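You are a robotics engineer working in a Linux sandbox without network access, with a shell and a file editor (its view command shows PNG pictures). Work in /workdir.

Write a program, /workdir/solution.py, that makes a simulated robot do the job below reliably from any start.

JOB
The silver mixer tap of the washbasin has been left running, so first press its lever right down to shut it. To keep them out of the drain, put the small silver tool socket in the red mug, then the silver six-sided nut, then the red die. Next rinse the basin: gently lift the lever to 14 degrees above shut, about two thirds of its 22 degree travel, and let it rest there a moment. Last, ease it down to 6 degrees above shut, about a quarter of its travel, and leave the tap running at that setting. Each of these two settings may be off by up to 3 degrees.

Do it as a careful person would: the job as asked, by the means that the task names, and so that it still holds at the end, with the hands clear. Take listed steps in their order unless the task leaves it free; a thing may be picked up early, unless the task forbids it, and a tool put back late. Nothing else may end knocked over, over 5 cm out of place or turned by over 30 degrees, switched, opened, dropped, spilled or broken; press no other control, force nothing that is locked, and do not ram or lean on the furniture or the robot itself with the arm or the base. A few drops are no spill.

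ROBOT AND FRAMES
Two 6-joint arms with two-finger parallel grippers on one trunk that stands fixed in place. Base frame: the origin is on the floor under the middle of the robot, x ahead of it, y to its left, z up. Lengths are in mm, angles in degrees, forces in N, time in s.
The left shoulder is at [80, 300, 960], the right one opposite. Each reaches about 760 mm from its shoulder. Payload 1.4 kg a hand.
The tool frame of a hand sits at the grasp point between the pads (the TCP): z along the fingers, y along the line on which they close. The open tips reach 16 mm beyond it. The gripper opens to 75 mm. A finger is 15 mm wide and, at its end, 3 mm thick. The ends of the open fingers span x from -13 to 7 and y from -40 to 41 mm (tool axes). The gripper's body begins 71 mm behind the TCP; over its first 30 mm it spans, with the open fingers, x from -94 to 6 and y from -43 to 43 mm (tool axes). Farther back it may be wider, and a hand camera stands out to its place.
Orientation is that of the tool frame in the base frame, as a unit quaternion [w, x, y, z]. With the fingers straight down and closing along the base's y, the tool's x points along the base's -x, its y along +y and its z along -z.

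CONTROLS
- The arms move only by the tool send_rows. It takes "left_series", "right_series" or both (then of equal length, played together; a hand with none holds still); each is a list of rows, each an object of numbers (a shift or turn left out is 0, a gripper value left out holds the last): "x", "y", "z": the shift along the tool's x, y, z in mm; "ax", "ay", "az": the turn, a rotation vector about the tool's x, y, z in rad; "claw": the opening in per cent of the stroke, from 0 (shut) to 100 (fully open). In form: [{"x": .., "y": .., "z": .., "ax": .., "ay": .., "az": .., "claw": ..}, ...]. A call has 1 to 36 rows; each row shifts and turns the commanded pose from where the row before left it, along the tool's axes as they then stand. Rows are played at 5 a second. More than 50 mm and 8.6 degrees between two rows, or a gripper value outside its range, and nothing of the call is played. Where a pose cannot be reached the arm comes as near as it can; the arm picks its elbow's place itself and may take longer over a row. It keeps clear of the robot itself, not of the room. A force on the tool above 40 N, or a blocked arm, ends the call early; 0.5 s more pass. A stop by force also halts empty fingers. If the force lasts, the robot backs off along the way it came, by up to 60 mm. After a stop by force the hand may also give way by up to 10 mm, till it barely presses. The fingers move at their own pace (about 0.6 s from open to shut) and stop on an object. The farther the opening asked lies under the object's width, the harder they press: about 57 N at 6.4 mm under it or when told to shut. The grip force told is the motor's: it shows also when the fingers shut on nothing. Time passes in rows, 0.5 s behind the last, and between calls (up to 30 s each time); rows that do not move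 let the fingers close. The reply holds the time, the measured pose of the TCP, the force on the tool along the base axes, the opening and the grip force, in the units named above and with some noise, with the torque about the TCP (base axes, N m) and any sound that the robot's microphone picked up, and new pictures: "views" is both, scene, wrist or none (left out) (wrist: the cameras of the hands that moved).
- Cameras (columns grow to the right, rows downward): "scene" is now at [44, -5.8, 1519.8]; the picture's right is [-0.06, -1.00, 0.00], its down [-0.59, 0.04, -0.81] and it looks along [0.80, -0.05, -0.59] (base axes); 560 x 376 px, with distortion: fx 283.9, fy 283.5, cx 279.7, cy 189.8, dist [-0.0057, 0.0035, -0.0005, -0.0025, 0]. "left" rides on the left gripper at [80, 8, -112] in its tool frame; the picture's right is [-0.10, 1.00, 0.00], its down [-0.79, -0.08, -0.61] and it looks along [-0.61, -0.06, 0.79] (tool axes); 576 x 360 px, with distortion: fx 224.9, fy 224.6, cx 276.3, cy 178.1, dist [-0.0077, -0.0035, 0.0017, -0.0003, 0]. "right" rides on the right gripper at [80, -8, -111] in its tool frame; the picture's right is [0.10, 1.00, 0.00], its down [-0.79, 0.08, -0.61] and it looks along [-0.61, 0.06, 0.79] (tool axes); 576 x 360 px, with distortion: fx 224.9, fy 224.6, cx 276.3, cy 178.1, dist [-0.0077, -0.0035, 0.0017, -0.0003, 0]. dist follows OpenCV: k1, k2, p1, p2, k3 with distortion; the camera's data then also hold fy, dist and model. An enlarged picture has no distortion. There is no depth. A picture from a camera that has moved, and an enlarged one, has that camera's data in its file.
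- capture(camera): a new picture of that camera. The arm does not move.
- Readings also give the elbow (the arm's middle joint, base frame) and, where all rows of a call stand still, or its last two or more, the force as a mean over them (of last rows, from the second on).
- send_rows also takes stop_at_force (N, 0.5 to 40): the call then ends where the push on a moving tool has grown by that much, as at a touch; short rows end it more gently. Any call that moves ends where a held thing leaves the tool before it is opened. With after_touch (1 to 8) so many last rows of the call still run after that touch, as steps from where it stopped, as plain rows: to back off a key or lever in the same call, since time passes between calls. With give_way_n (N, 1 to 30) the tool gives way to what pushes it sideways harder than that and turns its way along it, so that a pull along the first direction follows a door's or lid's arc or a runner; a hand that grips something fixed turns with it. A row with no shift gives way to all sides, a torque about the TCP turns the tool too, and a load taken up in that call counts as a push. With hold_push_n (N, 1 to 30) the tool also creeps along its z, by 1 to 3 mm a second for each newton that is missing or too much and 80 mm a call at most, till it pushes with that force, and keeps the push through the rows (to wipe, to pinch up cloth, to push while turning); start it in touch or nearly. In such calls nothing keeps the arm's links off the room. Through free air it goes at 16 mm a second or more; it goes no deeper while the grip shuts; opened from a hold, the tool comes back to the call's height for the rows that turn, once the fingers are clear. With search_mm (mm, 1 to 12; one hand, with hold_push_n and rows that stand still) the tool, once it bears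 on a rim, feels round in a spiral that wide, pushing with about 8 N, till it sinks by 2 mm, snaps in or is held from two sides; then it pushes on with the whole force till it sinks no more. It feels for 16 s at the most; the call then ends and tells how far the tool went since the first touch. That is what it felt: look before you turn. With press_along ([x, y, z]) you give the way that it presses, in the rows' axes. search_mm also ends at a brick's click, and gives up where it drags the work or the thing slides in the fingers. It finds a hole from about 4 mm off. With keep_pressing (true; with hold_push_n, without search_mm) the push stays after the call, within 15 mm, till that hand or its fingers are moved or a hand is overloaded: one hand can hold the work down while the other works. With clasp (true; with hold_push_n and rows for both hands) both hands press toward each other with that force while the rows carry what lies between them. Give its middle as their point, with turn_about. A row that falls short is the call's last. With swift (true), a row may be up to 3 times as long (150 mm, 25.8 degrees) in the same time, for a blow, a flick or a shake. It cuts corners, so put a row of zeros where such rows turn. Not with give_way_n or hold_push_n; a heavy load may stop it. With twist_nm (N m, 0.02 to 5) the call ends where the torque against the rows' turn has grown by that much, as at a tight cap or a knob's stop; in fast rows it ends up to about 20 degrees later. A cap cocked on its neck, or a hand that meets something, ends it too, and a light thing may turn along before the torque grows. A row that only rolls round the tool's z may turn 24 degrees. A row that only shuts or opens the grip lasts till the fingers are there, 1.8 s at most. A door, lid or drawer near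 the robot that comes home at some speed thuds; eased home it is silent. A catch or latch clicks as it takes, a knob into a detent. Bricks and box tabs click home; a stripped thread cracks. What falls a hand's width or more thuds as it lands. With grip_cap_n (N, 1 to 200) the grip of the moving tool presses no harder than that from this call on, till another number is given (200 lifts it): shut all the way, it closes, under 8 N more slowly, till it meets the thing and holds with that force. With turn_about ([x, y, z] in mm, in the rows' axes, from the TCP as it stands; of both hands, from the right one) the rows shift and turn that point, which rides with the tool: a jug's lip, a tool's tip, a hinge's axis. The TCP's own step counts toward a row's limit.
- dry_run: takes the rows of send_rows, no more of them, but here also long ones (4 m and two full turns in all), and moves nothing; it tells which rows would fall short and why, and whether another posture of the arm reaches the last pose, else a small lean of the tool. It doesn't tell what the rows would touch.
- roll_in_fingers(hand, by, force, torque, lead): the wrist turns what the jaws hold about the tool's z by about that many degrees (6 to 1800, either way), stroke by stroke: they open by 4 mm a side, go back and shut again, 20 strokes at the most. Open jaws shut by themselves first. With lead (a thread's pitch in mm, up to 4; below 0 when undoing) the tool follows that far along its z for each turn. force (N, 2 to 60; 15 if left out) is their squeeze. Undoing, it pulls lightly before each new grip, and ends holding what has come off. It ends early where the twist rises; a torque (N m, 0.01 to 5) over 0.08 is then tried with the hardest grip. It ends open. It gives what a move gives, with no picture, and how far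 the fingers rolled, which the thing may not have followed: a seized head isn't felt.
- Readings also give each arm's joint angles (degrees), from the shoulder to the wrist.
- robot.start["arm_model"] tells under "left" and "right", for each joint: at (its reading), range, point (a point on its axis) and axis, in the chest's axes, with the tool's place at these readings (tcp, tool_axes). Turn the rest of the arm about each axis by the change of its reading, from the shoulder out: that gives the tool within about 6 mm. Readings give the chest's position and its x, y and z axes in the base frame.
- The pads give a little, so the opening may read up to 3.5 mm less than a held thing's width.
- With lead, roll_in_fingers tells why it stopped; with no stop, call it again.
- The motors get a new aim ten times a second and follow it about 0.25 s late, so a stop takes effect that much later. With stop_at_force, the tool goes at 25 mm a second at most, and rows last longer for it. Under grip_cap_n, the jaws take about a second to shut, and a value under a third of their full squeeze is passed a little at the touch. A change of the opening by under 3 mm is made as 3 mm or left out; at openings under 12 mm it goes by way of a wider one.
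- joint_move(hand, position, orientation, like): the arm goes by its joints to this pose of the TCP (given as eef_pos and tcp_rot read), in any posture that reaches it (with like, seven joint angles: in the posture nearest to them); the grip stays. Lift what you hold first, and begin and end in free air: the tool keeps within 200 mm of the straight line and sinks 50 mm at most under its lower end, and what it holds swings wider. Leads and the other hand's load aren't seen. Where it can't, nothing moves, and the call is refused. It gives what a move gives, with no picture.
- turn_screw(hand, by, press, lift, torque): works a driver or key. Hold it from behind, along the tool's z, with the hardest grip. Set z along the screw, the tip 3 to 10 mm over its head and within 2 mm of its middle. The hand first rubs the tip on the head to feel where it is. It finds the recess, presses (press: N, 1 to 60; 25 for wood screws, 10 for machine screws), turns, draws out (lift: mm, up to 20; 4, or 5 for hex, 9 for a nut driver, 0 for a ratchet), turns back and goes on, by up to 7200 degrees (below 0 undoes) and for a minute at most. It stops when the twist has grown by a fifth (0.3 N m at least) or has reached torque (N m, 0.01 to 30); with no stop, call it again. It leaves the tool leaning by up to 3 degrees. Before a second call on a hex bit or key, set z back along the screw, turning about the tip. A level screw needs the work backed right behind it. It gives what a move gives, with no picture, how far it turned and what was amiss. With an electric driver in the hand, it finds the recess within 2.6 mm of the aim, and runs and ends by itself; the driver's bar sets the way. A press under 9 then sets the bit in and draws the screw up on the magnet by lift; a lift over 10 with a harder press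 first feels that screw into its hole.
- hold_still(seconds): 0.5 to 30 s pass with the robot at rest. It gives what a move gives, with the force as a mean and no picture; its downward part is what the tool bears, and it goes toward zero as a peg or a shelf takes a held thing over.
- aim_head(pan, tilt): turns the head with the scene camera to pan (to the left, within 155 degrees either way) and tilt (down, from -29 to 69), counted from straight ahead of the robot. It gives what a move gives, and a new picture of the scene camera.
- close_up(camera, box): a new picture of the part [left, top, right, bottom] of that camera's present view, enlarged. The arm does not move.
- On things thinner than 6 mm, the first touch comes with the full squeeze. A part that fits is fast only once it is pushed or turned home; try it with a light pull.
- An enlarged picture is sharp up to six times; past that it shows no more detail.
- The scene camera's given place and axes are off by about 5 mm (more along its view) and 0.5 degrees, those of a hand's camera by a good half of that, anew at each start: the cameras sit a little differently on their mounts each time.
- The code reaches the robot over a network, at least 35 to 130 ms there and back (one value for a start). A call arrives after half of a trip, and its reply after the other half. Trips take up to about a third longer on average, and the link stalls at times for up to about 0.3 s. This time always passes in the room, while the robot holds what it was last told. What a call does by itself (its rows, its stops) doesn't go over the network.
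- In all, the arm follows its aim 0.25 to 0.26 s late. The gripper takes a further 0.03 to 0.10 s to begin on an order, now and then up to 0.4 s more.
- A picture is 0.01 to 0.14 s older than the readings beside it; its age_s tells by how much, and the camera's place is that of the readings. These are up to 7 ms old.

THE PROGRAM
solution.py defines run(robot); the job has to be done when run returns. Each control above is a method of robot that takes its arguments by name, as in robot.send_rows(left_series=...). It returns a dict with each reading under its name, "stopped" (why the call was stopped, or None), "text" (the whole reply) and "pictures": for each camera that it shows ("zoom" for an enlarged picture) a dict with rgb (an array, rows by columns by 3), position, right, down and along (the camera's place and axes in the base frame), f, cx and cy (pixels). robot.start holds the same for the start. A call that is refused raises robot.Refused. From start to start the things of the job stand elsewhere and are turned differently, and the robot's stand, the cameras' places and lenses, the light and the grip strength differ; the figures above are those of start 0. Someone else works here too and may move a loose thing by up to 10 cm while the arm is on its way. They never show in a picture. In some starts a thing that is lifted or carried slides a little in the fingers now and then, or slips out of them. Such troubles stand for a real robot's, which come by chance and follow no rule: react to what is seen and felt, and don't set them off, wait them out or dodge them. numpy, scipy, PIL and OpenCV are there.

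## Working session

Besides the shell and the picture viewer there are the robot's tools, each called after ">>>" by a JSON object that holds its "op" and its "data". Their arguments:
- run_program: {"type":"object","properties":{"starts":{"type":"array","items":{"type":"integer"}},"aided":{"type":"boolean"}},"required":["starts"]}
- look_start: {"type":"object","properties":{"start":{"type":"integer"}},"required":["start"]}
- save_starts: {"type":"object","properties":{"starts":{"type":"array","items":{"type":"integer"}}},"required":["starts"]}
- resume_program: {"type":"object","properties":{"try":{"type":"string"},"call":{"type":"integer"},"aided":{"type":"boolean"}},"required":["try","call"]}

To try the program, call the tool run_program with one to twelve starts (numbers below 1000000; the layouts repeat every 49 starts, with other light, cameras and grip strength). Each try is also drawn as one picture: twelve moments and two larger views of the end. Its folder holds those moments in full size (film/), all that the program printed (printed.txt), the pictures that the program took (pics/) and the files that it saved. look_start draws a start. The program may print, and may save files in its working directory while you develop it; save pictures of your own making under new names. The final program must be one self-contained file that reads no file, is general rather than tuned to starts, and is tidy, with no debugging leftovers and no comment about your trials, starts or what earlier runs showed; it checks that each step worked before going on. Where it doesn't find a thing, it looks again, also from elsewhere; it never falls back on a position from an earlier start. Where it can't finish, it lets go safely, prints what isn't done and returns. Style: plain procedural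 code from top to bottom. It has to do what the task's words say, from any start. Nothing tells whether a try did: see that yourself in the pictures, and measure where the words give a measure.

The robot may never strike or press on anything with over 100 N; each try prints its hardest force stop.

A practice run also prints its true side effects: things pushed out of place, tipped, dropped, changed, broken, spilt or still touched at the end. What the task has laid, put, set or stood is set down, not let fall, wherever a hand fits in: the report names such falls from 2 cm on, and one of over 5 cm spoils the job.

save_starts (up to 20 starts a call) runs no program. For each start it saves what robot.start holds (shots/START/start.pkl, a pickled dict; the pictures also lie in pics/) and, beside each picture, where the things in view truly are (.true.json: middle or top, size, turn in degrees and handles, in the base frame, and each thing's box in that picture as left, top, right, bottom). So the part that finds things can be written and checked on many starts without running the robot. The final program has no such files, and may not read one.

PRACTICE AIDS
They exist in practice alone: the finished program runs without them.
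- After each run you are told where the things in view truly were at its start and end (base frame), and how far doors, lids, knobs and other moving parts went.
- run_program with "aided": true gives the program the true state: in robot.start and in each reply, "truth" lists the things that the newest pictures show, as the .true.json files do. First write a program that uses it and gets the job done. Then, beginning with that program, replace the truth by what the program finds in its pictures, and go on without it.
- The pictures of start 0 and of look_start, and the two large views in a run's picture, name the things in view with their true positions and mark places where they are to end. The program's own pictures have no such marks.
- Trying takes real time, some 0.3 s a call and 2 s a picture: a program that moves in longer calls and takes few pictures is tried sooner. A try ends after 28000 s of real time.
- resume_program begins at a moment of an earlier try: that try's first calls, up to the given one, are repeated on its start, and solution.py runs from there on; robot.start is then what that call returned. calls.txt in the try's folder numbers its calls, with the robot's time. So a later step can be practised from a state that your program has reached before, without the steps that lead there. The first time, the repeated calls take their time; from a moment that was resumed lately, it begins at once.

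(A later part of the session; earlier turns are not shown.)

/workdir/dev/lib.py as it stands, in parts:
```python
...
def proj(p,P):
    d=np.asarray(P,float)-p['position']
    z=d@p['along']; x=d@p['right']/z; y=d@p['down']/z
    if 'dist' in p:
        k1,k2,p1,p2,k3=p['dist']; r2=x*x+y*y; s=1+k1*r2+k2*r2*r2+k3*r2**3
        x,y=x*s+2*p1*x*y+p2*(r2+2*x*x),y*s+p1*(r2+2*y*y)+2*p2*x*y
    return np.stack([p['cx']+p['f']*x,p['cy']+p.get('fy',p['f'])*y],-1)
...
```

View /workdir/dev/t.png

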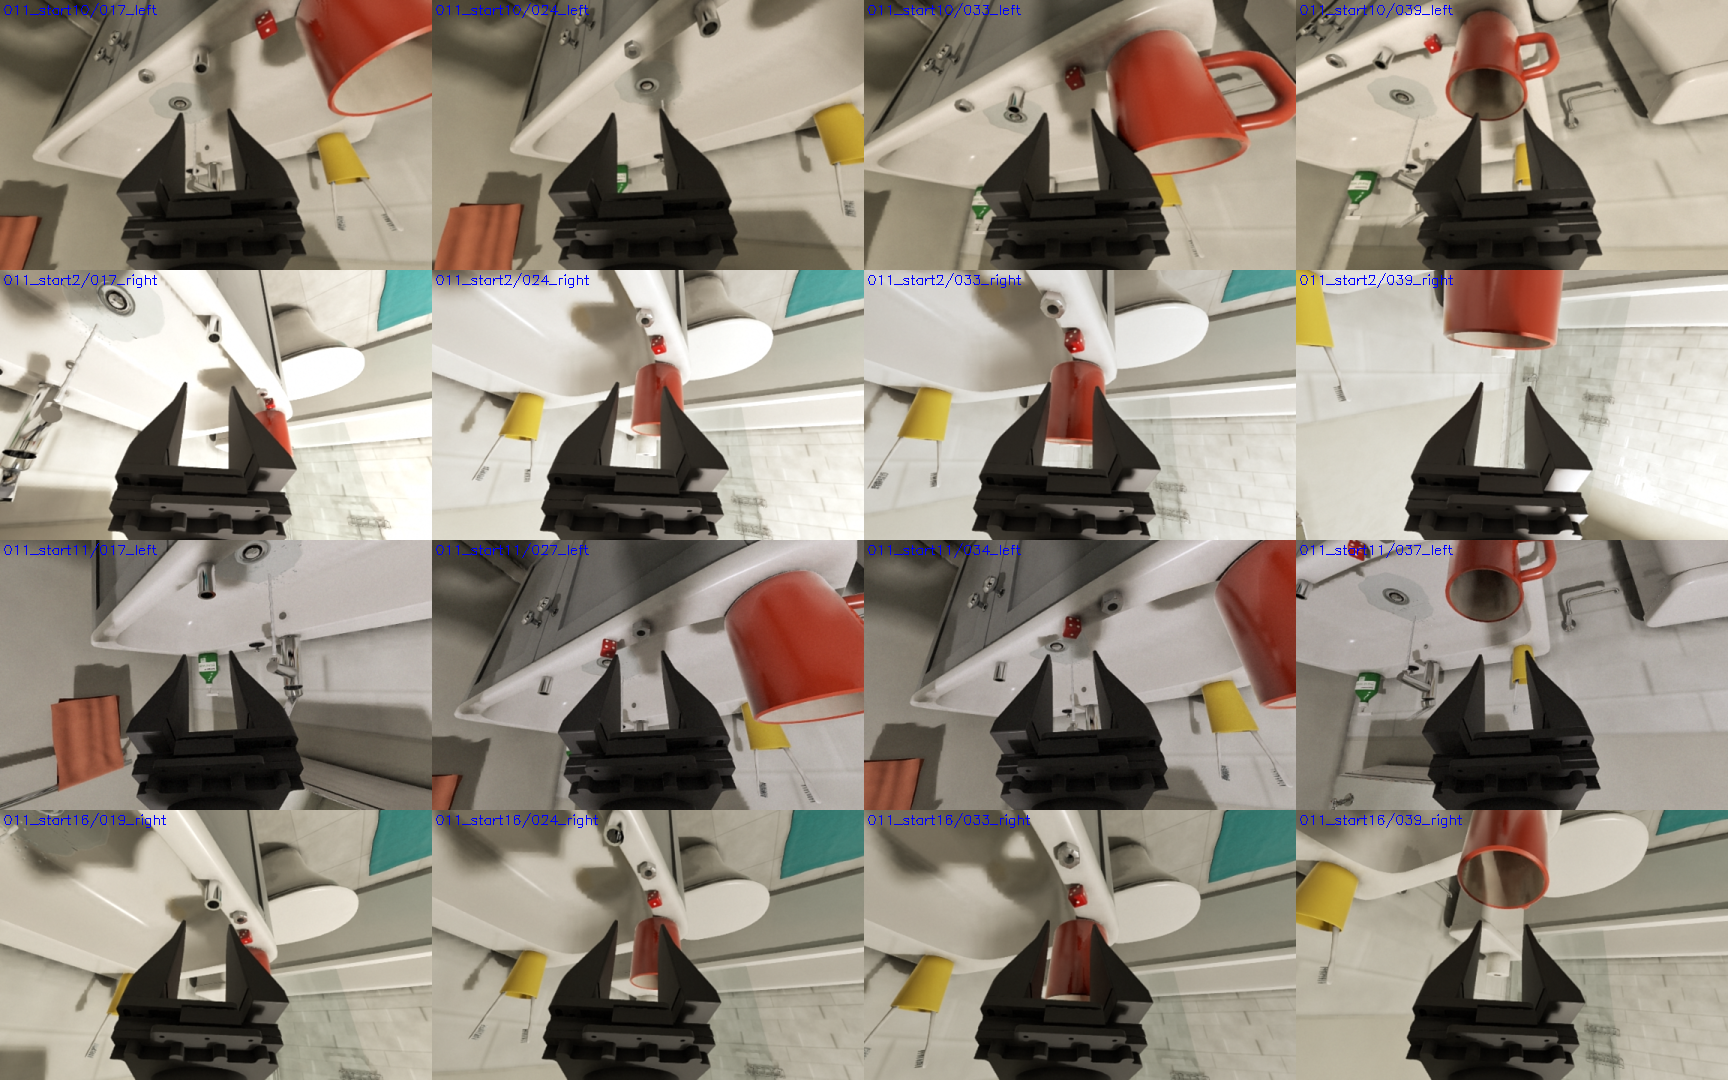

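```bash
mkdir -p /workdir/src; cd /workdir; cat > src/a_geom.py <<'E'
# ---------------------------------------------------------------- geometry

UP = np.array([0.0, 0.0, 1.0])


def unit(v):
    return np.asarray(v, float) / np.linalg.norm(v)


def turn(vector):
    """Rotation matrix of a rotation vector in degrees."""
    return cv2.Rodrigues(np.radians(np.asarray(vector, float)))[0]


def turn_of(R):
    """Rotation vector, in degrees, of a rotation matrix."""
    return Rotation.from_matrix(R).as_rotvec(degrees=True)


def heading(v):
    return np.degrees(np.arctan2(v[1], v[0]))


def wrap(angle, period=360.0):
    return (angle + period / 2) % period - period / 2


def project(pic, points):
    """Pixels of base-frame points."""
    d = np.asarray(points, float) - pic["position"]
    depth = np.maximum(d @ pic["along"], 1.0)
    x, y = d @ pic["right"] / depth, d @ pic["down"] / depth
    if "dist" in pic:
        k1, k2, p1, p2, k3 = pic["dist"]
        r2 = np.minimum(x * x + y * y, 4.0)
        s = 1 + r2 * (k1 + r2 * (k2 + r2 * k3))
        x, y = (x * s + 2 * p1 * x * y + p2 * (r2 + 2 * x * x),
                y * s + 2 * p2 * x * y + p1 * (r2 + 2 * y * y))
    return np.stack([pic["cx"] + pic["f"] * x, pic["cy"] + pic.get("fy", pic["f"]) * y], -1)


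def ray(pic, u, v):
    """Line of sight through a pixel, scaled to unit depth."""
    return (pic["along"] + pic["right"] * (u - pic["cx"]) / pic["f"]
            + pic["down"] * (v - pic["cy"]) / pic.get("fy", pic["f"]))


def in_view(pic, pixels, margin=0):
    h, w = pic["rgb"].shape[:2]
    return np.all((pixels >= margin) & (pixels <= np.array([w, h]) - 1 - margin), -1)


# An outline is an array of short 3D strokes. A stroke counts by its length in the
# picture, so a faint edge is drawn shorter and a hidden one with no length at all.

def strokes(points, weight=1.0):
    points = np.asarray(points, float)
    middle, half = (points[1:] + points[:-1]) / 2, (points[1:] - points[:-1]) / 2 * weight
    return np.stack([middle - half, middle + half], 1)


def line(a, b, n, weight=1.0):
    return strokes(np.linspace(a, b, n + 1), weight)


def arc(radius, z, start=0.0, end=2 * np.pi, n=24, weight=1.0):
    a = np.linspace(start, end, n + 1)
    return strokes(np.c_[radius * np.cos(a), radius * np.sin(a), np.full(n + 1, z)], weight)


def tube(eye, radius, z0, z1, foot=1.0, top=1.0, n=12):
    """Outline of a cylinder along z as seen from eye."""
    facing = np.arctan2(eye[1], eye[0])
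    half = np.arccos(min(1.0, radius / max(np.hypot(eye[0], eye[1]), 1e-6)))
    parts = []
    for a in (facing - half, facing + half):
        x, y = radius * np.cos(a), radius * np.sin(a)
        parts.append(line([x, y, z0], [x, y, z1], n, float(half > 0)))
    for z, weight, end_seen in ((z0, foot, eye[2] < z0), (z1, top, eye[2] > z1)):
        if weight:
            parts.append(arc(radius, z, facing - half, facing + half, n, weight))
            parts.append(arc(radius, z, facing + half, facing - half + 2 * np.pi, n, weight * end_seen))
    return np.concatenate(parts)


def prism(eye, corners, z0, z1, crease=0.5, trim=0.1, n=5):
    """Outline of a convex prism along z; corners run counter-clockwise."""
    a = np.asarray(corners, float)
    b = np.roll(a, -1, 0)
    seen = (eye[0] - a[:, 0]) * (b - a)[:, 1] - (eye[1] - a[:, 1]) * (b - a)[:, 0] > 0
    edges = []
    for i in range(len(a)):
        edges += [([*a[i], z0], [*b[i], z0], int(seen[i]) + int(eye[2] < z0)),
                  ([*a[i], z1], [*b[i], z1], int(seen[i]) + int(eye[2] > z1)),
                  ([*a[i], z0], [*a[i], z1], int(seen[i]) + int(seen[i - 1]))]
    ends = np.array([e[:2] for e in edges])
    weight = np.array([(0.0, 1.0, crease)[e[2]] for e in edges])
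    step = (ends[:, 1] - ends[:, 0]) * (1 - 2 * trim) / n
    middle = ends.mean(1)[:, None] + step[:, None] * (np.arange(n) - (n - 1) / 2)[:, None]
    half = (step * weight[:, None] / 2)[:, None]
    return np.stack([middle - half, middle + half], 2).reshape(-1, 2, 3)


def placed(shape, eye, p, R):
    """Outline of a shape that stands at p, turned by R."""
    return shape(R.T @ (eye - p)) @ R.T + p
E
cat > src/b_fit.py <<'E'
# ---------------------------------------------------------------- fitting outlines to pictures

def edge_field(pic, red=False):
    """Edge strength (0 to 1) and doubled edge direction at each pixel, as two channels."""
    key = "red edges" if red else "edges"
    if key not in pic:
        image = cv2.GaussianBlur(np.log(pic["rgb"].astype(np.float32) + 25), (0, 0), 1.0)
        grey = image.mean(2)
        layers = [grey * 0.3, image[..., 0] - image[..., 1]] if red else [grey]
        gx = np.array([cv2.Sobel(a, cv2.CV_32F, 1, 0) for a in layers]) / 8
        gy = np.array([cv2.Sobel(a, cv2.CV_32F, 0, 1) for a in layers]) / 8
        xx, yy, xy = (gx * gx).sum(0), (gy * gy).sum(0), (gx * gy).sum(0)
        floor = 12 * np.median(xx + yy) + (4e-4 if red else 3e-5)
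        scale = cv2.dilate(xx + yy, np.ones((3, 3), np.uint8)) + np.float32(floor)
        field = np.dstack([(xx - yy) / scale, 2 * xy / scale])
        if "hidden" in pic:
            field[pic["hidden"]] = 0
        pic[key] = field
    return pic[key]


def drawn(pic, outline):
    """Middles, normals and weights of an outline's strokes in a picture."""
    ends = project(pic, outline)
    middle, along = ends.mean(1), ends[:, 1] - ends[:, 0]
    length = np.linalg.norm(along, axis=1)
    normal = np.c_[along[:, 1], -along[:, 0]] / np.maximum(length, 1e-9)[:, None]
    ahead = ((outline - pic["position"]) @ pic["along"]).min(1) > 20
    return middle, normal, np.minimum(length, 20) * ahead


def doubled(normal):
    return np.c_[normal[:, 0] ** 2 - normal[:, 1] ** 2, 2 * normal[:, 0] * normal[:, 1]]


def edge_profiles(pic, red, middle, normal, offsets):
    """How well an edge runs along each stroke, at offsets across it."""
    at = (middle[:, None] + normal[:, None] * offsets[:, None]).astype(np.float32)
    values = cv2.remap(edge_field(pic, red), at[..., 0], at[..., 1], cv2.INTER_LINEAR)
    return np.einsum("sok,sk->so", values, doubled(normal))


def uncovered(pic, pixels):
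    seen = in_view(pic, pixels, 1)
    if "hidden" in pic:
        u, v = np.round(pixels[seen]).astype(int).T
        seen[seen] = ~pic["hidden"][v, u]
    return seen


def agreement(pic, outline, red=False):
    """Share of an outline that lies on edges; an outline mostly out of sight counts for less."""
    middle, normal, weight = drawn(pic, outline)
    seen = weight * uncovered(pic, middle)
    on_edge = edge_profiles(pic, red, middle, normal, np.array([-0.7, 0.0, 0.7])).max(1)
    return float(seen @ on_edge / max(seen.sum(), 0.6 * weight.sum(), 1e-9))


def edge_pull(pic, red, outline, spread):
    """For each stroke, the offset in pixels of the edges within about spread, and its weight."""
    middle, normal, weight = drawn(pic, outline)
    offsets = np.arange(-3 * spread, 3 * spread + 0.1, min(1.0, spread / 2))
    near = np.maximum(edge_profiles(pic, red, middle, normal, offsets), 0) ** 2
    near *= np.exp(-0.5 * (offsets / spread) ** 2) * (offsets[1] - offsets[0])
    total = near.sum(1)
    offset = near @ offsets / np.maximum(total, 1e-9)
    weight = weight * uncovered(pic, middle) * total / (total + 0.3) / (1 + (offset / spread) ** 2)
    return middle, normal, offset, weight


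def fit(pics, outline_at, start, prior, doubt, red=False, spreads=(3, 2, 1.5, 1, 1, 1)):
    """Pull the parameters of outline_at(parameters, pic) from start onto the pictures' edges."""
    x, stiffness = np.array(start, float), np.diag(1 / np.asarray(doubt, float) ** 2)
    for spread in spreads:
        lhs, rhs = stiffness.copy(), stiffness @ (prior - x)
        for pic in pics:
            middle, normal, offset, weight = edge_pull(pic, red, outline_at(x, pic), spread)
            J = np.array([((project(pic, outline_at(x + 0.02 * e, pic)).mean(1) - middle) * normal).sum(1)
                          for e in np.eye(len(x))]).T / 0.02
            weight = weight / (20 * spread ** 2)
            lhs += J.T @ (J * weight[:, None])
            rhs += J.T @ (offset * weight) * 1.3
        x += np.linalg.solve(lhs, rhs)
    return x, float(np.mean([agreement(pic, outline_at(x, pic), red) for pic in pics]))


def match_map(pic, outline, anchor, red=False):
    """For every second pixel, how well the outline fits with its anchor point moved there."""
    key = "coarse red edges" if red else "coarse edges"
    if key not in pic:
        pic[key] = cv2.GaussianBlur(edge_field(pic, red), (0, 0), 1.4)[::2, ::2]
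    coarse = pic[key]
    middle, normal, weight = drawn(pic, outline)
    cells = np.round((middle - project(pic, anchor)) / 2).astype(int)
    keep = (weight > 0) & (np.abs(cells).max(1) < 300)
    if not keep.any():
        return np.zeros(coarse.shape[:2], np.float32)
    low, high = np.minimum(cells[keep].min(0), 0), np.maximum(cells[keep].max(0), 0)
    template = np.zeros((high[1] - low[1] + 1, high[0] - low[0] + 1, 2), np.float32)
    np.add.at(template, tuple((cells[keep] - low).T[::-1]), (doubled(normal) * weight[:, None])[keep])
    padded = cv2.copyMakeBorder(coarse, -low[1], high[1], -low[0], high[0], cv2.BORDER_CONSTANT)
    return cv2.matchTemplate(padded, template, cv2.TM_CCORR) / weight[keep].sum()
E
cat > dev/vl.py <<'E'
import numpy as np, cv2, pickle, sys, json, glob, time
from scipy.spatial.transform import Rotation
np.set_printoptions(precision=1,suppress=True,linewidth=200)
for f in ('a_geom','b_fit'): exec(open(f'/workdir/src/{f}.py').read())
def overlay(pic,outline,col=(0,255,0),im=None,sc=1):
    if im is None: im=cv2.resize(pic['rgb'],None,fx=sc,fy=sc,interpolation=cv2.INTER_CUBIC)
    e=project(pic,outline); w=drawn(pic,outline)[2]
    for (a,b),k in zip(e,w):
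        if k>1e-6 and np.abs(a).max()<3000: cv2.line(im,tuple(np.int32(((a+.5)*sc-.5)*16)),tuple(np.int32(((b+.5)*sc-.5)*16)),col,1,cv2.LINE_AA,4)
    return im
def sheet(ims,cols,out='/workdir/dev/t.png',sc=1):
    ims=[cv2.resize(i,None,fx=sc,fy=sc,interpolation=cv2.INTER_AREA) for i in ims]
    H=max(i.shape[0] for i in ims);W=max(i.shape[1] for i in ims)
    m=np.zeros((-(-len(ims)//cols)*H,cols*W,3),np.uint8)
    for k,i in enumerate(ims): m[k//cols*H:k//cols*H+i.shape[0],k%cols*W:k%cols*W+i.shape[1]]=i
    cv2.imwrite(out,m[...,::-1])
def crop(im,c,w,h):
    l=int(np.clip(c[0]-w/2,0,max(0,im.shape[1]-w)));t=int(np.clip(c[1]-h/2,0,max(0,im.shape[0]-h))); return im[t:t+h,l:l+w]
def load(run):
    """list of views: dict(cam, zoom, pic, state, truth)"""
    L=pickle.load(open(f'/workdir/runs/{run}/log.pkl','rb')); st={}; T={}; V=[]
    for i,(n,k,o) in enumerate(L):
        st={**st,**{a:b for a,b in o.items() if a!='pictures'}}
        T={**T,**{t['name']:t for t in o.get('truth',[])}}
        for c,p in o.get('pictures',{}).items():
            V.append(dict(cam=k['camera'] if c=='zoom' else c,zoom=c=='zoom',pic=p,st=st,T=T,i=i,run=run))
    for v in V: v['T']={**T,**v['T']}
    return V
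def tapframe(T):
    t=T['tap lever']; F=unit(np.cross(UP,t['axis'])); return np.array(t['pivot']),turn([0,0,heading(F)])
def handpose(v):
    q=v['st'][v['cam']+'_tcp_rot']; return np.array(v['st'][v['cam']+'_eef_pos']),Rotation.from_quat(np.roll(q,-1)).as_matrix()
def finger_mask(v):
    p,R=handpose(v); w=v['st'][v['cam']+'_gripper_width']/2; m=np.zeros(v['pic']['rgb'].shape[:2],np.uint8)
    for s in (1,-1):
        for a,b in (((16,-5,0,3),(-14,-35,1,8.5)),((-14,-35,1,8.5),(-60,-96,3,28))):
            P=[(x,s*(w+y),z) for z,x0,y0,y1 in (a,b) for x in (x0,6.5) for y in (y0,y1)]
            cv2.fillConvexPoly(m,cv2.convexHull(np.int32(project(v['pic'],p+np.array(P)@R.T))),1)
    P=[(x,y,z) for x in (-96,6.5) for y in (-47,47) for z in (-60,-100)]
    cv2.fillConvexPoly(m,cv2.convexHull(np.int32(project(v['pic'],p+np.array(P)@R.T))),1)
    r=int(v['pic']['f']*0.03)
    v['pic']['hidden']=cv2.dilate(m,cv2.getStructuringElement(cv2.MORPH_ELLIPSE,(2*r+1,2*r+1)))>0
E
cat > dev/tap1.py <<'E'
from vl import *
S0=dict(rb=23.5,zb=-6,rc=24,zc0=-3,zc1=17,zt=21,rt=20,lw=11,lt=3.5,l0=-15,l1=86,lz=22,ls=10,rs=13.5,sz=-30,sa=8,sl=118,rf=27,bx=0)
def tap(eye,angle,S):
    parts=[placed(lambda e:tube(e,S['rb'],-128,S['zb'],0,0.7,12),eye,np.array([S['bx'],0,0]),np.eye(3)),
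      placed(lambda e:tube(e,S['rf'],-135,-130,0.7,0,8),eye,np.array([S['bx'],0,0]),np.eye(3)),
      placed(lambda e:tube(e,S['rs'],32,S['sl'],0,1,12),eye,np.array([0,0,S['sz']]),turn([0,90+S['sa'],0]))]
    def lever(e):
        return np.concatenate([tube(e,S['rc'],S['zc0'],S['zc1'],1,0,10),
           placed(lambda e2:prism(e2,[(S['l0'],-S['lw']),(S['l1'],-S['lw']),(S['l1'],S['lw']),(S['l0'],S['lw'])],-S['lt'],S['lt'],n=8,trim=.03),e,np.array([0,0,S['lz']]),turn([0,-S['ls'],0]))])
    parts.append(placed(lever,eye,np.zeros(3),turn([0,-angle,0])))
    return np.concatenate(parts)
def tapviews(runs):
    out=[]
    for r in runs:
        V=load(r)
        for v in V:
            if not v['zoom']: continue
            p,R=tapframe(v['T'])
            if in_view(v['pic'],project(v['pic'],p),30) and v['pic']['f']>400 and (v['pic']['f']>1200 or v['cam']!='scene') and np.linalg.norm(v['pic']['position']-p)<(1200 if v['cam']=='scene' else 450) and (v['cam']=='scene' or handpose(v)[1][2,2]>-0.3):
                if v['cam']!='scene': finger_mask(v)
                out.append(v)
    return out
def initial(v,S):
    pic=v['pic']; p,R=tapframe(v['T']); ang=v['T']['tap lever']['now']; best=(-1,)
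    eye=pic['position']; sc=v['cam']=='scene'
    for k in ([1] if sc else [.92,.96,1,1.04,1.08]):
      for r in ([0] if sc else [-4,-2,0,2,4]):
        p1=eye+(p-eye)*k; R1=turn(pic['along']*r)@R
        m=match_map(pic,placed(lambda e:tap(e,ang,S),eye,p1,R1),p1); i,j=np.unravel_index(m.argmax(),m.shape)
        if m[i,j]>best[0]: best=(m[i,j],eye+ray(pic,2*j,2*i)*((p1-eye)@pic['along']),R1)
    return np.r_[best[1]-p,turn_of(best[2]@R.T)]
if __name__=='__main__':
    V=tapviews(['005_start0','011_start10','011_start2'])
    ims=[]
    for v in V[:12]:
        p,R=tapframe(v['T']); ang=v['T']['tap lever']['now']
        x=initial(v,S0)
        f=lambda x,pic:placed(lambda e:tap(e,ang,S0),pic['position'],p+x[:3],turn(x[3:])@R)
        x,s=fit([v['pic']],f,x,np.zeros(6),[6,6,6,.5,.5,.5] if v['cam']=='scene' else [15,15,15,4,4,4]); print(v['cam'],x,round(s,2))
        ims.append(overlay(v['pic'],f(x,v['pic'])))
    sheet(ims,3)
E
cd dev; python3 tap1.py
```

```text
right [15.6 13.   1.7  1.2  1.1  1.5] 0.4
scene [ 2.2 -1.5 -0.2 -0.1 -0.  -0.1] 0.36
right [ 7.3  3.6  3.4  0.9 -0.   2.4] 0.41
scene [-1.4 -1.9  2.1  0.1 -0.1  0. ] 0.33
right [16.2 -6.6 -4.8  1.1 -1.4  0.2] 0.33
scene [ 2.5 -1.7 -0.6 -0.1 -0.1 -0.1] 0.31
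right [13.4 12.2 -4.5  0.3  0.  -0.2] 0.36
scene [-23.8  25.8 -39.2  -0.   -0.3  -0.1] 0.28
scene [ 2.3 -9.   0.6 -0.2 -0.1 -0.1] 0.34
right [ 23.7  -7.1 -14.6  -1.7   0.6   0.8] 0.34
right [ 21.5  -5.8 -14.7  -1.9   0.9   0.9] 0.33
scene [-2.4  1.3 -9.3  0.2 -0.  -0.1] 0.34
```

View /workdir/dev/t.png

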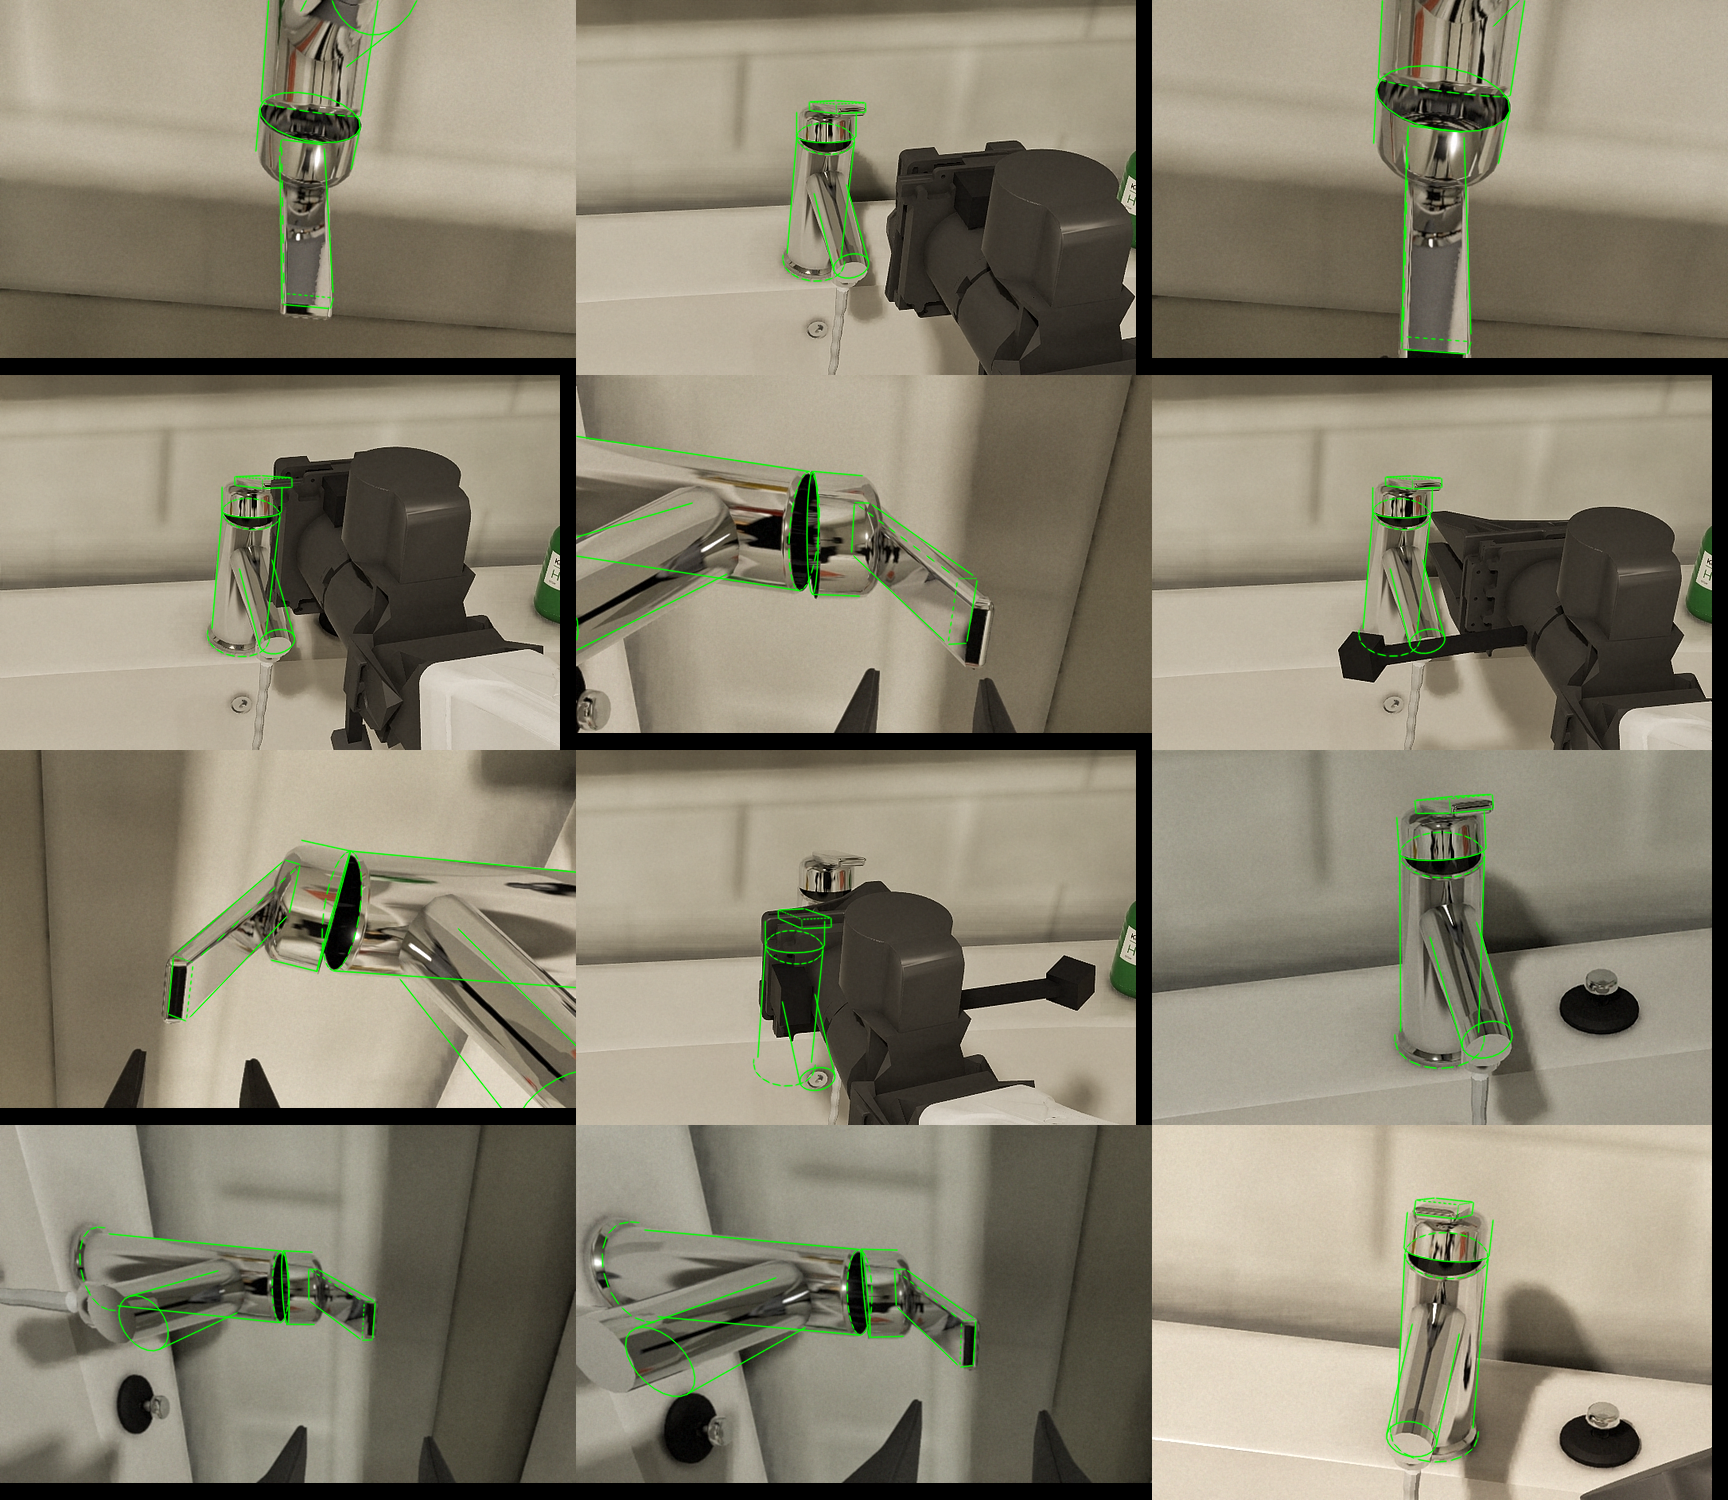

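```bash
cd /workdir && ls . dev src runs && cat src/a_geom.py src/b_fit.py
```

```text
.:
dev
pics
runs
shots
solution.py
src
start0

dev:
e1.py
e2.py
e3.py
e4.py
e5.py
e6.py
e7.py
jan.py
lib.py
m0.png
m18.png
m27.png
m9.png
mont.py
reach.py
rect.py
rect2.py
rect3.py
t.png
t2.png
tap1.py
tile.py
vl.py

runs:
002_start1
004_start0
005_start0
006_start0
007_start0
008_start0
008_start10
009_start0
010_start0
010_start16
010_start19
011_start0
011_start10
011_start11
011_start12
011_start16
011_start2
011_start3
011_start5

src:
a_geom.py
b_fit.py
# ---------------------------------------------------------------- geometry

UP = np.array([0.0, 0.0, 1.0])


def unit(v):
    return np.asarray(v, float) / np.linalg.norm(v)


def turn(vector):
    """Rotation matrix of a rotation vector in degrees."""
    return cv2.Rodrigues(np.radians(np.asarray(vector, float)))[0]


def turn_of(R):
    """Rotation vector, in degrees, of a rotation matrix."""
    return Rotation.from_matrix(R).as_rotvec(degrees=True)


def heading(v):
    return np.degrees(np.arctan2(v[1], v[0]))


def wrap(angle, period=360.0):
    return (angle + period / 2) % period - period / 2


def project(pic, points):
    """Pixels of base-frame points."""
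    d = np.asarray(points, float) - pic["position"]
    depth = np.maximum(d @ pic["along"], 1.0)
    x, y = d @ pic["right"] / depth, d @ pic["down"] / depth
    if "dist" in pic:
        k1, k2, p1, p2, k3 = pic["dist"]
        r2 = np.minimum(x * x + y * y, 4.0)
        s = 1 + r2 * (k1 + r2 * (k2 + r2 * k3))
        x, y = (x * s + 2 * p1 * x * y + p2 * (r2 + 2 * x * x),
                y * s + 2 * p2 * x * y + p1 * (r2 + 2 * y * y))
    return np.stack([pic["cx"] + pic["f"] * x, pic["cy"] + pic.get("fy", pic["f"]) * y], -1)


def ray(pic, u, v):
    """Line of sight through a pixel, scaled to unit depth."""
    return (pic["along"] + pic["right"] * (u - pic["cx"]) / pic["f"]
            + pic["down"] * (v - pic["cy"]) / pic.get("fy", pic["f"]))


def in_view(pic, pixels, margin=0):
    h, w = pic["rgb"].shape[:2]
    return np.all((pixels >= margin) & (pixels <= np.array([w, h]) - 1 - margin), -1)


# An outline is an array of short 3D strokes. A stroke counts by its length in the
# picture, so a faint edge is drawn shorter and a hidden one with no length at all.

def strokes(points, weight=1.0):
    points = np.asarray(points, float)
    middle, half = (points[1:] + points[:-1]) / 2, (points[1:] - points[:-1]) / 2 * weight
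    return np.stack([middle - half, middle + half], 1)


def line(a, b, n, weight=1.0):
    return strokes(np.linspace(a, b, n + 1), weight)


def arc(radius, z, start=0.0, end=2 * np.pi, n=24, weight=1.0):
    a = np.linspace(start, end, n + 1)
    return strokes(np.c_[radius * np.cos(a), radius * np.sin(a), np.full(n + 1, z)], weight)


def tube(eye, radius, z0, z1, foot=1.0, top=1.0, n=12):
    """Outline of a cylinder along z as seen from eye."""
    facing = np.arctan2(eye[1], eye[0])
    half = np.arccos(min(1.0, radius / max(np.hypot(eye[0], eye[1]), 1e-6)))
    parts = []
    for a in (facing - half, facing + half):
        x, y = radius * np.cos(a), radius * np.sin(a)
        parts.append(line([x, y, z0], [x, y, z1], n, float(half > 0)))
    for z, weight, end_seen in ((z0, foot, eye[2] < z0), (z1, top, eye[2] > z1)):
        if weight:
            parts.append(arc(radius, z, facing - half, facing + half, n, weight))
            parts.append(arc(radius, z, facing + half, facing - half + 2 * np.pi, n, weight * end_seen))
    return np.concatenate(parts)


def prism(eye, corners, z0, z1, crease=0.5, trim=0.1, n=5):
    """Outline of a convex prism along z; corners run counter-clockwise."""
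    a = np.asarray(corners, float)
    b = np.roll(a, -1, 0)
    seen = (eye[0] - a[:, 0]) * (b - a)[:, 1] - (eye[1] - a[:, 1]) * (b - a)[:, 0] > 0
    edges = []
    for i in range(len(a)):
        edges += [([*a[i], z0], [*b[i], z0], int(seen[i]) + int(eye[2] < z0)),
                  ([*a[i], z1], [*b[i], z1], int(seen[i]) + int(eye[2] > z1)),
                  ([*a[i], z0], [*a[i], z1], int(seen[i]) + int(seen[i - 1]))]
    ends = np.array([e[:2] for e in edges])
    weight = np.array([(0.0, 1.0, crease)[e[2]] for e in edges])
    step = (ends[:, 1] - ends[:, 0]) * (1 - 2 * trim) / n
    middle = ends.mean(1)[:, None] + step[:, None] * (np.arange(n) - (n - 1) / 2)[:, None]
    half = (step * weight[:, None] / 2)[:, None]
    return np.stack([middle - half, middle + half], 2).reshape(-1, 2, 3)


def placed(shape, eye, p, R):
    """Outline of a shape that stands at p, turned by R."""
    return shape(R.T @ (eye - p)) @ R.T + p
# ---------------------------------------------------------------- fitting outlines to pictures

def edge_field(pic, red=False):
    """Edge strength (0 to 1) and doubled edge direction at each pixel, as two channels."""
    key = "red edges" if red else "edges"
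    if key not in pic:
        image = cv2.GaussianBlur(np.log(pic["rgb"].astype(np.float32) + 25), (0, 0), 1.0)
        grey = image.mean(2)
        layers = [grey * 0.3, image[..., 0] - image[..., 1]] if red else [grey]
        gx = np.array([cv2.Sobel(a, cv2.CV_32F, 1, 0) for a in layers]) / 8
        gy = np.array([cv2.Sobel(a, cv2.CV_32F, 0, 1) for a in layers]) / 8
        xx, yy, xy = (gx * gx).sum(0), (gy * gy).sum(0), (gx * gy).sum(0)
        floor = 12 * np.median(xx + yy) + (4e-4 if red else 3e-5)
        scale = cv2.dilate(xx + yy, np.ones((3, 3), np.uint8)) + np.float32(floor)
        field = np.dstack([(xx - yy) / scale, 2 * xy / scale])
        if "hidden" in pic:
            field[pic["hidden"]] = 0
        pic[key] = field
    return pic[key]


def drawn(pic, outline):
    """Middles, normals and weights of an outline's strokes in a picture."""
    ends = project(pic, outline)
    middle, along = ends.mean(1), ends[:, 1] - ends[:, 0]
    length = np.linalg.norm(along, axis=1)
    normal = np.c_[along[:, 1], -along[:, 0]] / np.maximum(length, 1e-9)[:, None]
    ahead = ((outline - pic["position"]) @ pic["along"]).min(1) > 20
    return middle, normal, np.minimum(length, 20) * ahead


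def doubled(normal):
    return np.c_[normal[:, 0] ** 2 - normal[:, 1] ** 2, 2 * normal[:, 0] * normal[:, 1]]


def edge_profiles(pic, red, middle, normal, offsets):
    """How well an edge runs along each stroke, at offsets across it."""
    at = (middle[:, None] + normal[:, None] * offsets[:, None]).astype(np.float32)
    values = cv2.remap(edge_field(pic, red), at[..., 0], at[..., 1], cv2.INTER_LINEAR)
    return np.einsum("sok,sk->so", values, doubled(normal))


def uncovered(pic, pixels):
    seen = in_view(pic, pixels, 1)
    if "hidden" in pic:
        u, v = np.round(pixels[seen]).astype(int).T
        seen[seen] = ~pic["hidden"][v, u]
    return seen


def agreement(pic, outline, red=False):
    """Share of an outline that lies on edges; an outline mostly out of sight counts for less."""
    middle, normal, weight = drawn(pic, outline)
    seen = weight * uncovered(pic, middle)
    on_edge = edge_profiles(pic, red, middle, normal, np.array([-0.7, 0.0, 0.7])).max(1)
    return float(seen @ on_edge / max(seen.sum(), 0.6 * weight.sum(), 1e-9))


def edge_pull(pic, red, outline, spread):
    """For each stroke, the offset in pixels of the edges within about spread, and its weight."""
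    middle, normal, weight = drawn(pic, outline)
    offsets = np.arange(-3 * spread, 3 * spread + 0.1, min(1.0, spread / 2))
    near = np.maximum(edge_profiles(pic, red, middle, normal, offsets), 0) ** 2
    near *= np.exp(-0.5 * (offsets / spread) ** 2) * (offsets[1] - offsets[0])
    total = near.sum(1)
    offset = near @ offsets / np.maximum(total, 1e-9)
    weight = weight * uncovered(pic, middle) * total / (total + 0.3) / (1 + (offset / spread) ** 2)
    return middle, normal, offset, weight


def fit(pics, outline_at, start, prior, doubt, red=False, spreads=(3, 2, 1.5, 1, 1, 1)):
    """Pull the parameters of outline_at(parameters, pic) from start onto the pictures' edges."""
    x, stiffness = np.array(start, float), np.diag(1 / np.asarray(doubt, float) ** 2)
    for spread in spreads:
        lhs, rhs = stiffness.copy(), stiffness @ (prior - x)
        for pic in pics:
            middle, normal, offset, weight = edge_pull(pic, red, outline_at(x, pic), spread)
            J = np.array([((project(pic, outline_at(x + 0.02 * e, pic)).mean(1) - middle) * normal).sum(1)
                          for e in np.eye(len(x))]).T / 0.02
            weight = weight / (20 * spread ** 2)
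            lhs += J.T @ (J * weight[:, None])
            rhs += J.T @ (offset * weight) * 1.3
        x += np.linalg.solve(lhs, rhs)
    return x, float(np.mean([agreement(pic, outline_at(x, pic), red) for pic in pics]))


def match_map(pic, outline, anchor, red=False):
    """For every second pixel, how well the outline fits with its anchor point moved there."""
    key = "coarse red edges" if red else "coarse edges"
    if key not in pic:
        pic[key] = cv2.GaussianBlur(edge_field(pic, red), (0, 0), 1.4)[::2, ::2]
    coarse = pic[key]
    middle, normal, weight = drawn(pic, outline)
    cells = np.round((middle - project(pic, anchor)) / 2).astype(int)
    keep = (weight > 0) & (np.abs(cells).max(1) < 300)
    if not keep.any():
        return np.zeros(coarse.shape[:2], np.float32)
    low, high = np.minimum(cells[keep].min(0), 0), np.maximum(cells[keep].max(0), 0)
    template = np.zeros((high[1] - low[1] + 1, high[0] - low[0] + 1, 2), np.float32)
    np.add.at(template, tuple((cells[keep] - low).T[::-1]), (doubled(normal) * weight[:, None])[keep])
    padded = cv2.copyMakeBorder(coarse, -low[1], high[1], -low[0], high[0], cv2.BORDER_CONSTANT)
    return cv2.matchTemplate(padded, template, cv2.TM_CCORR) / weight[keep].sum()
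```

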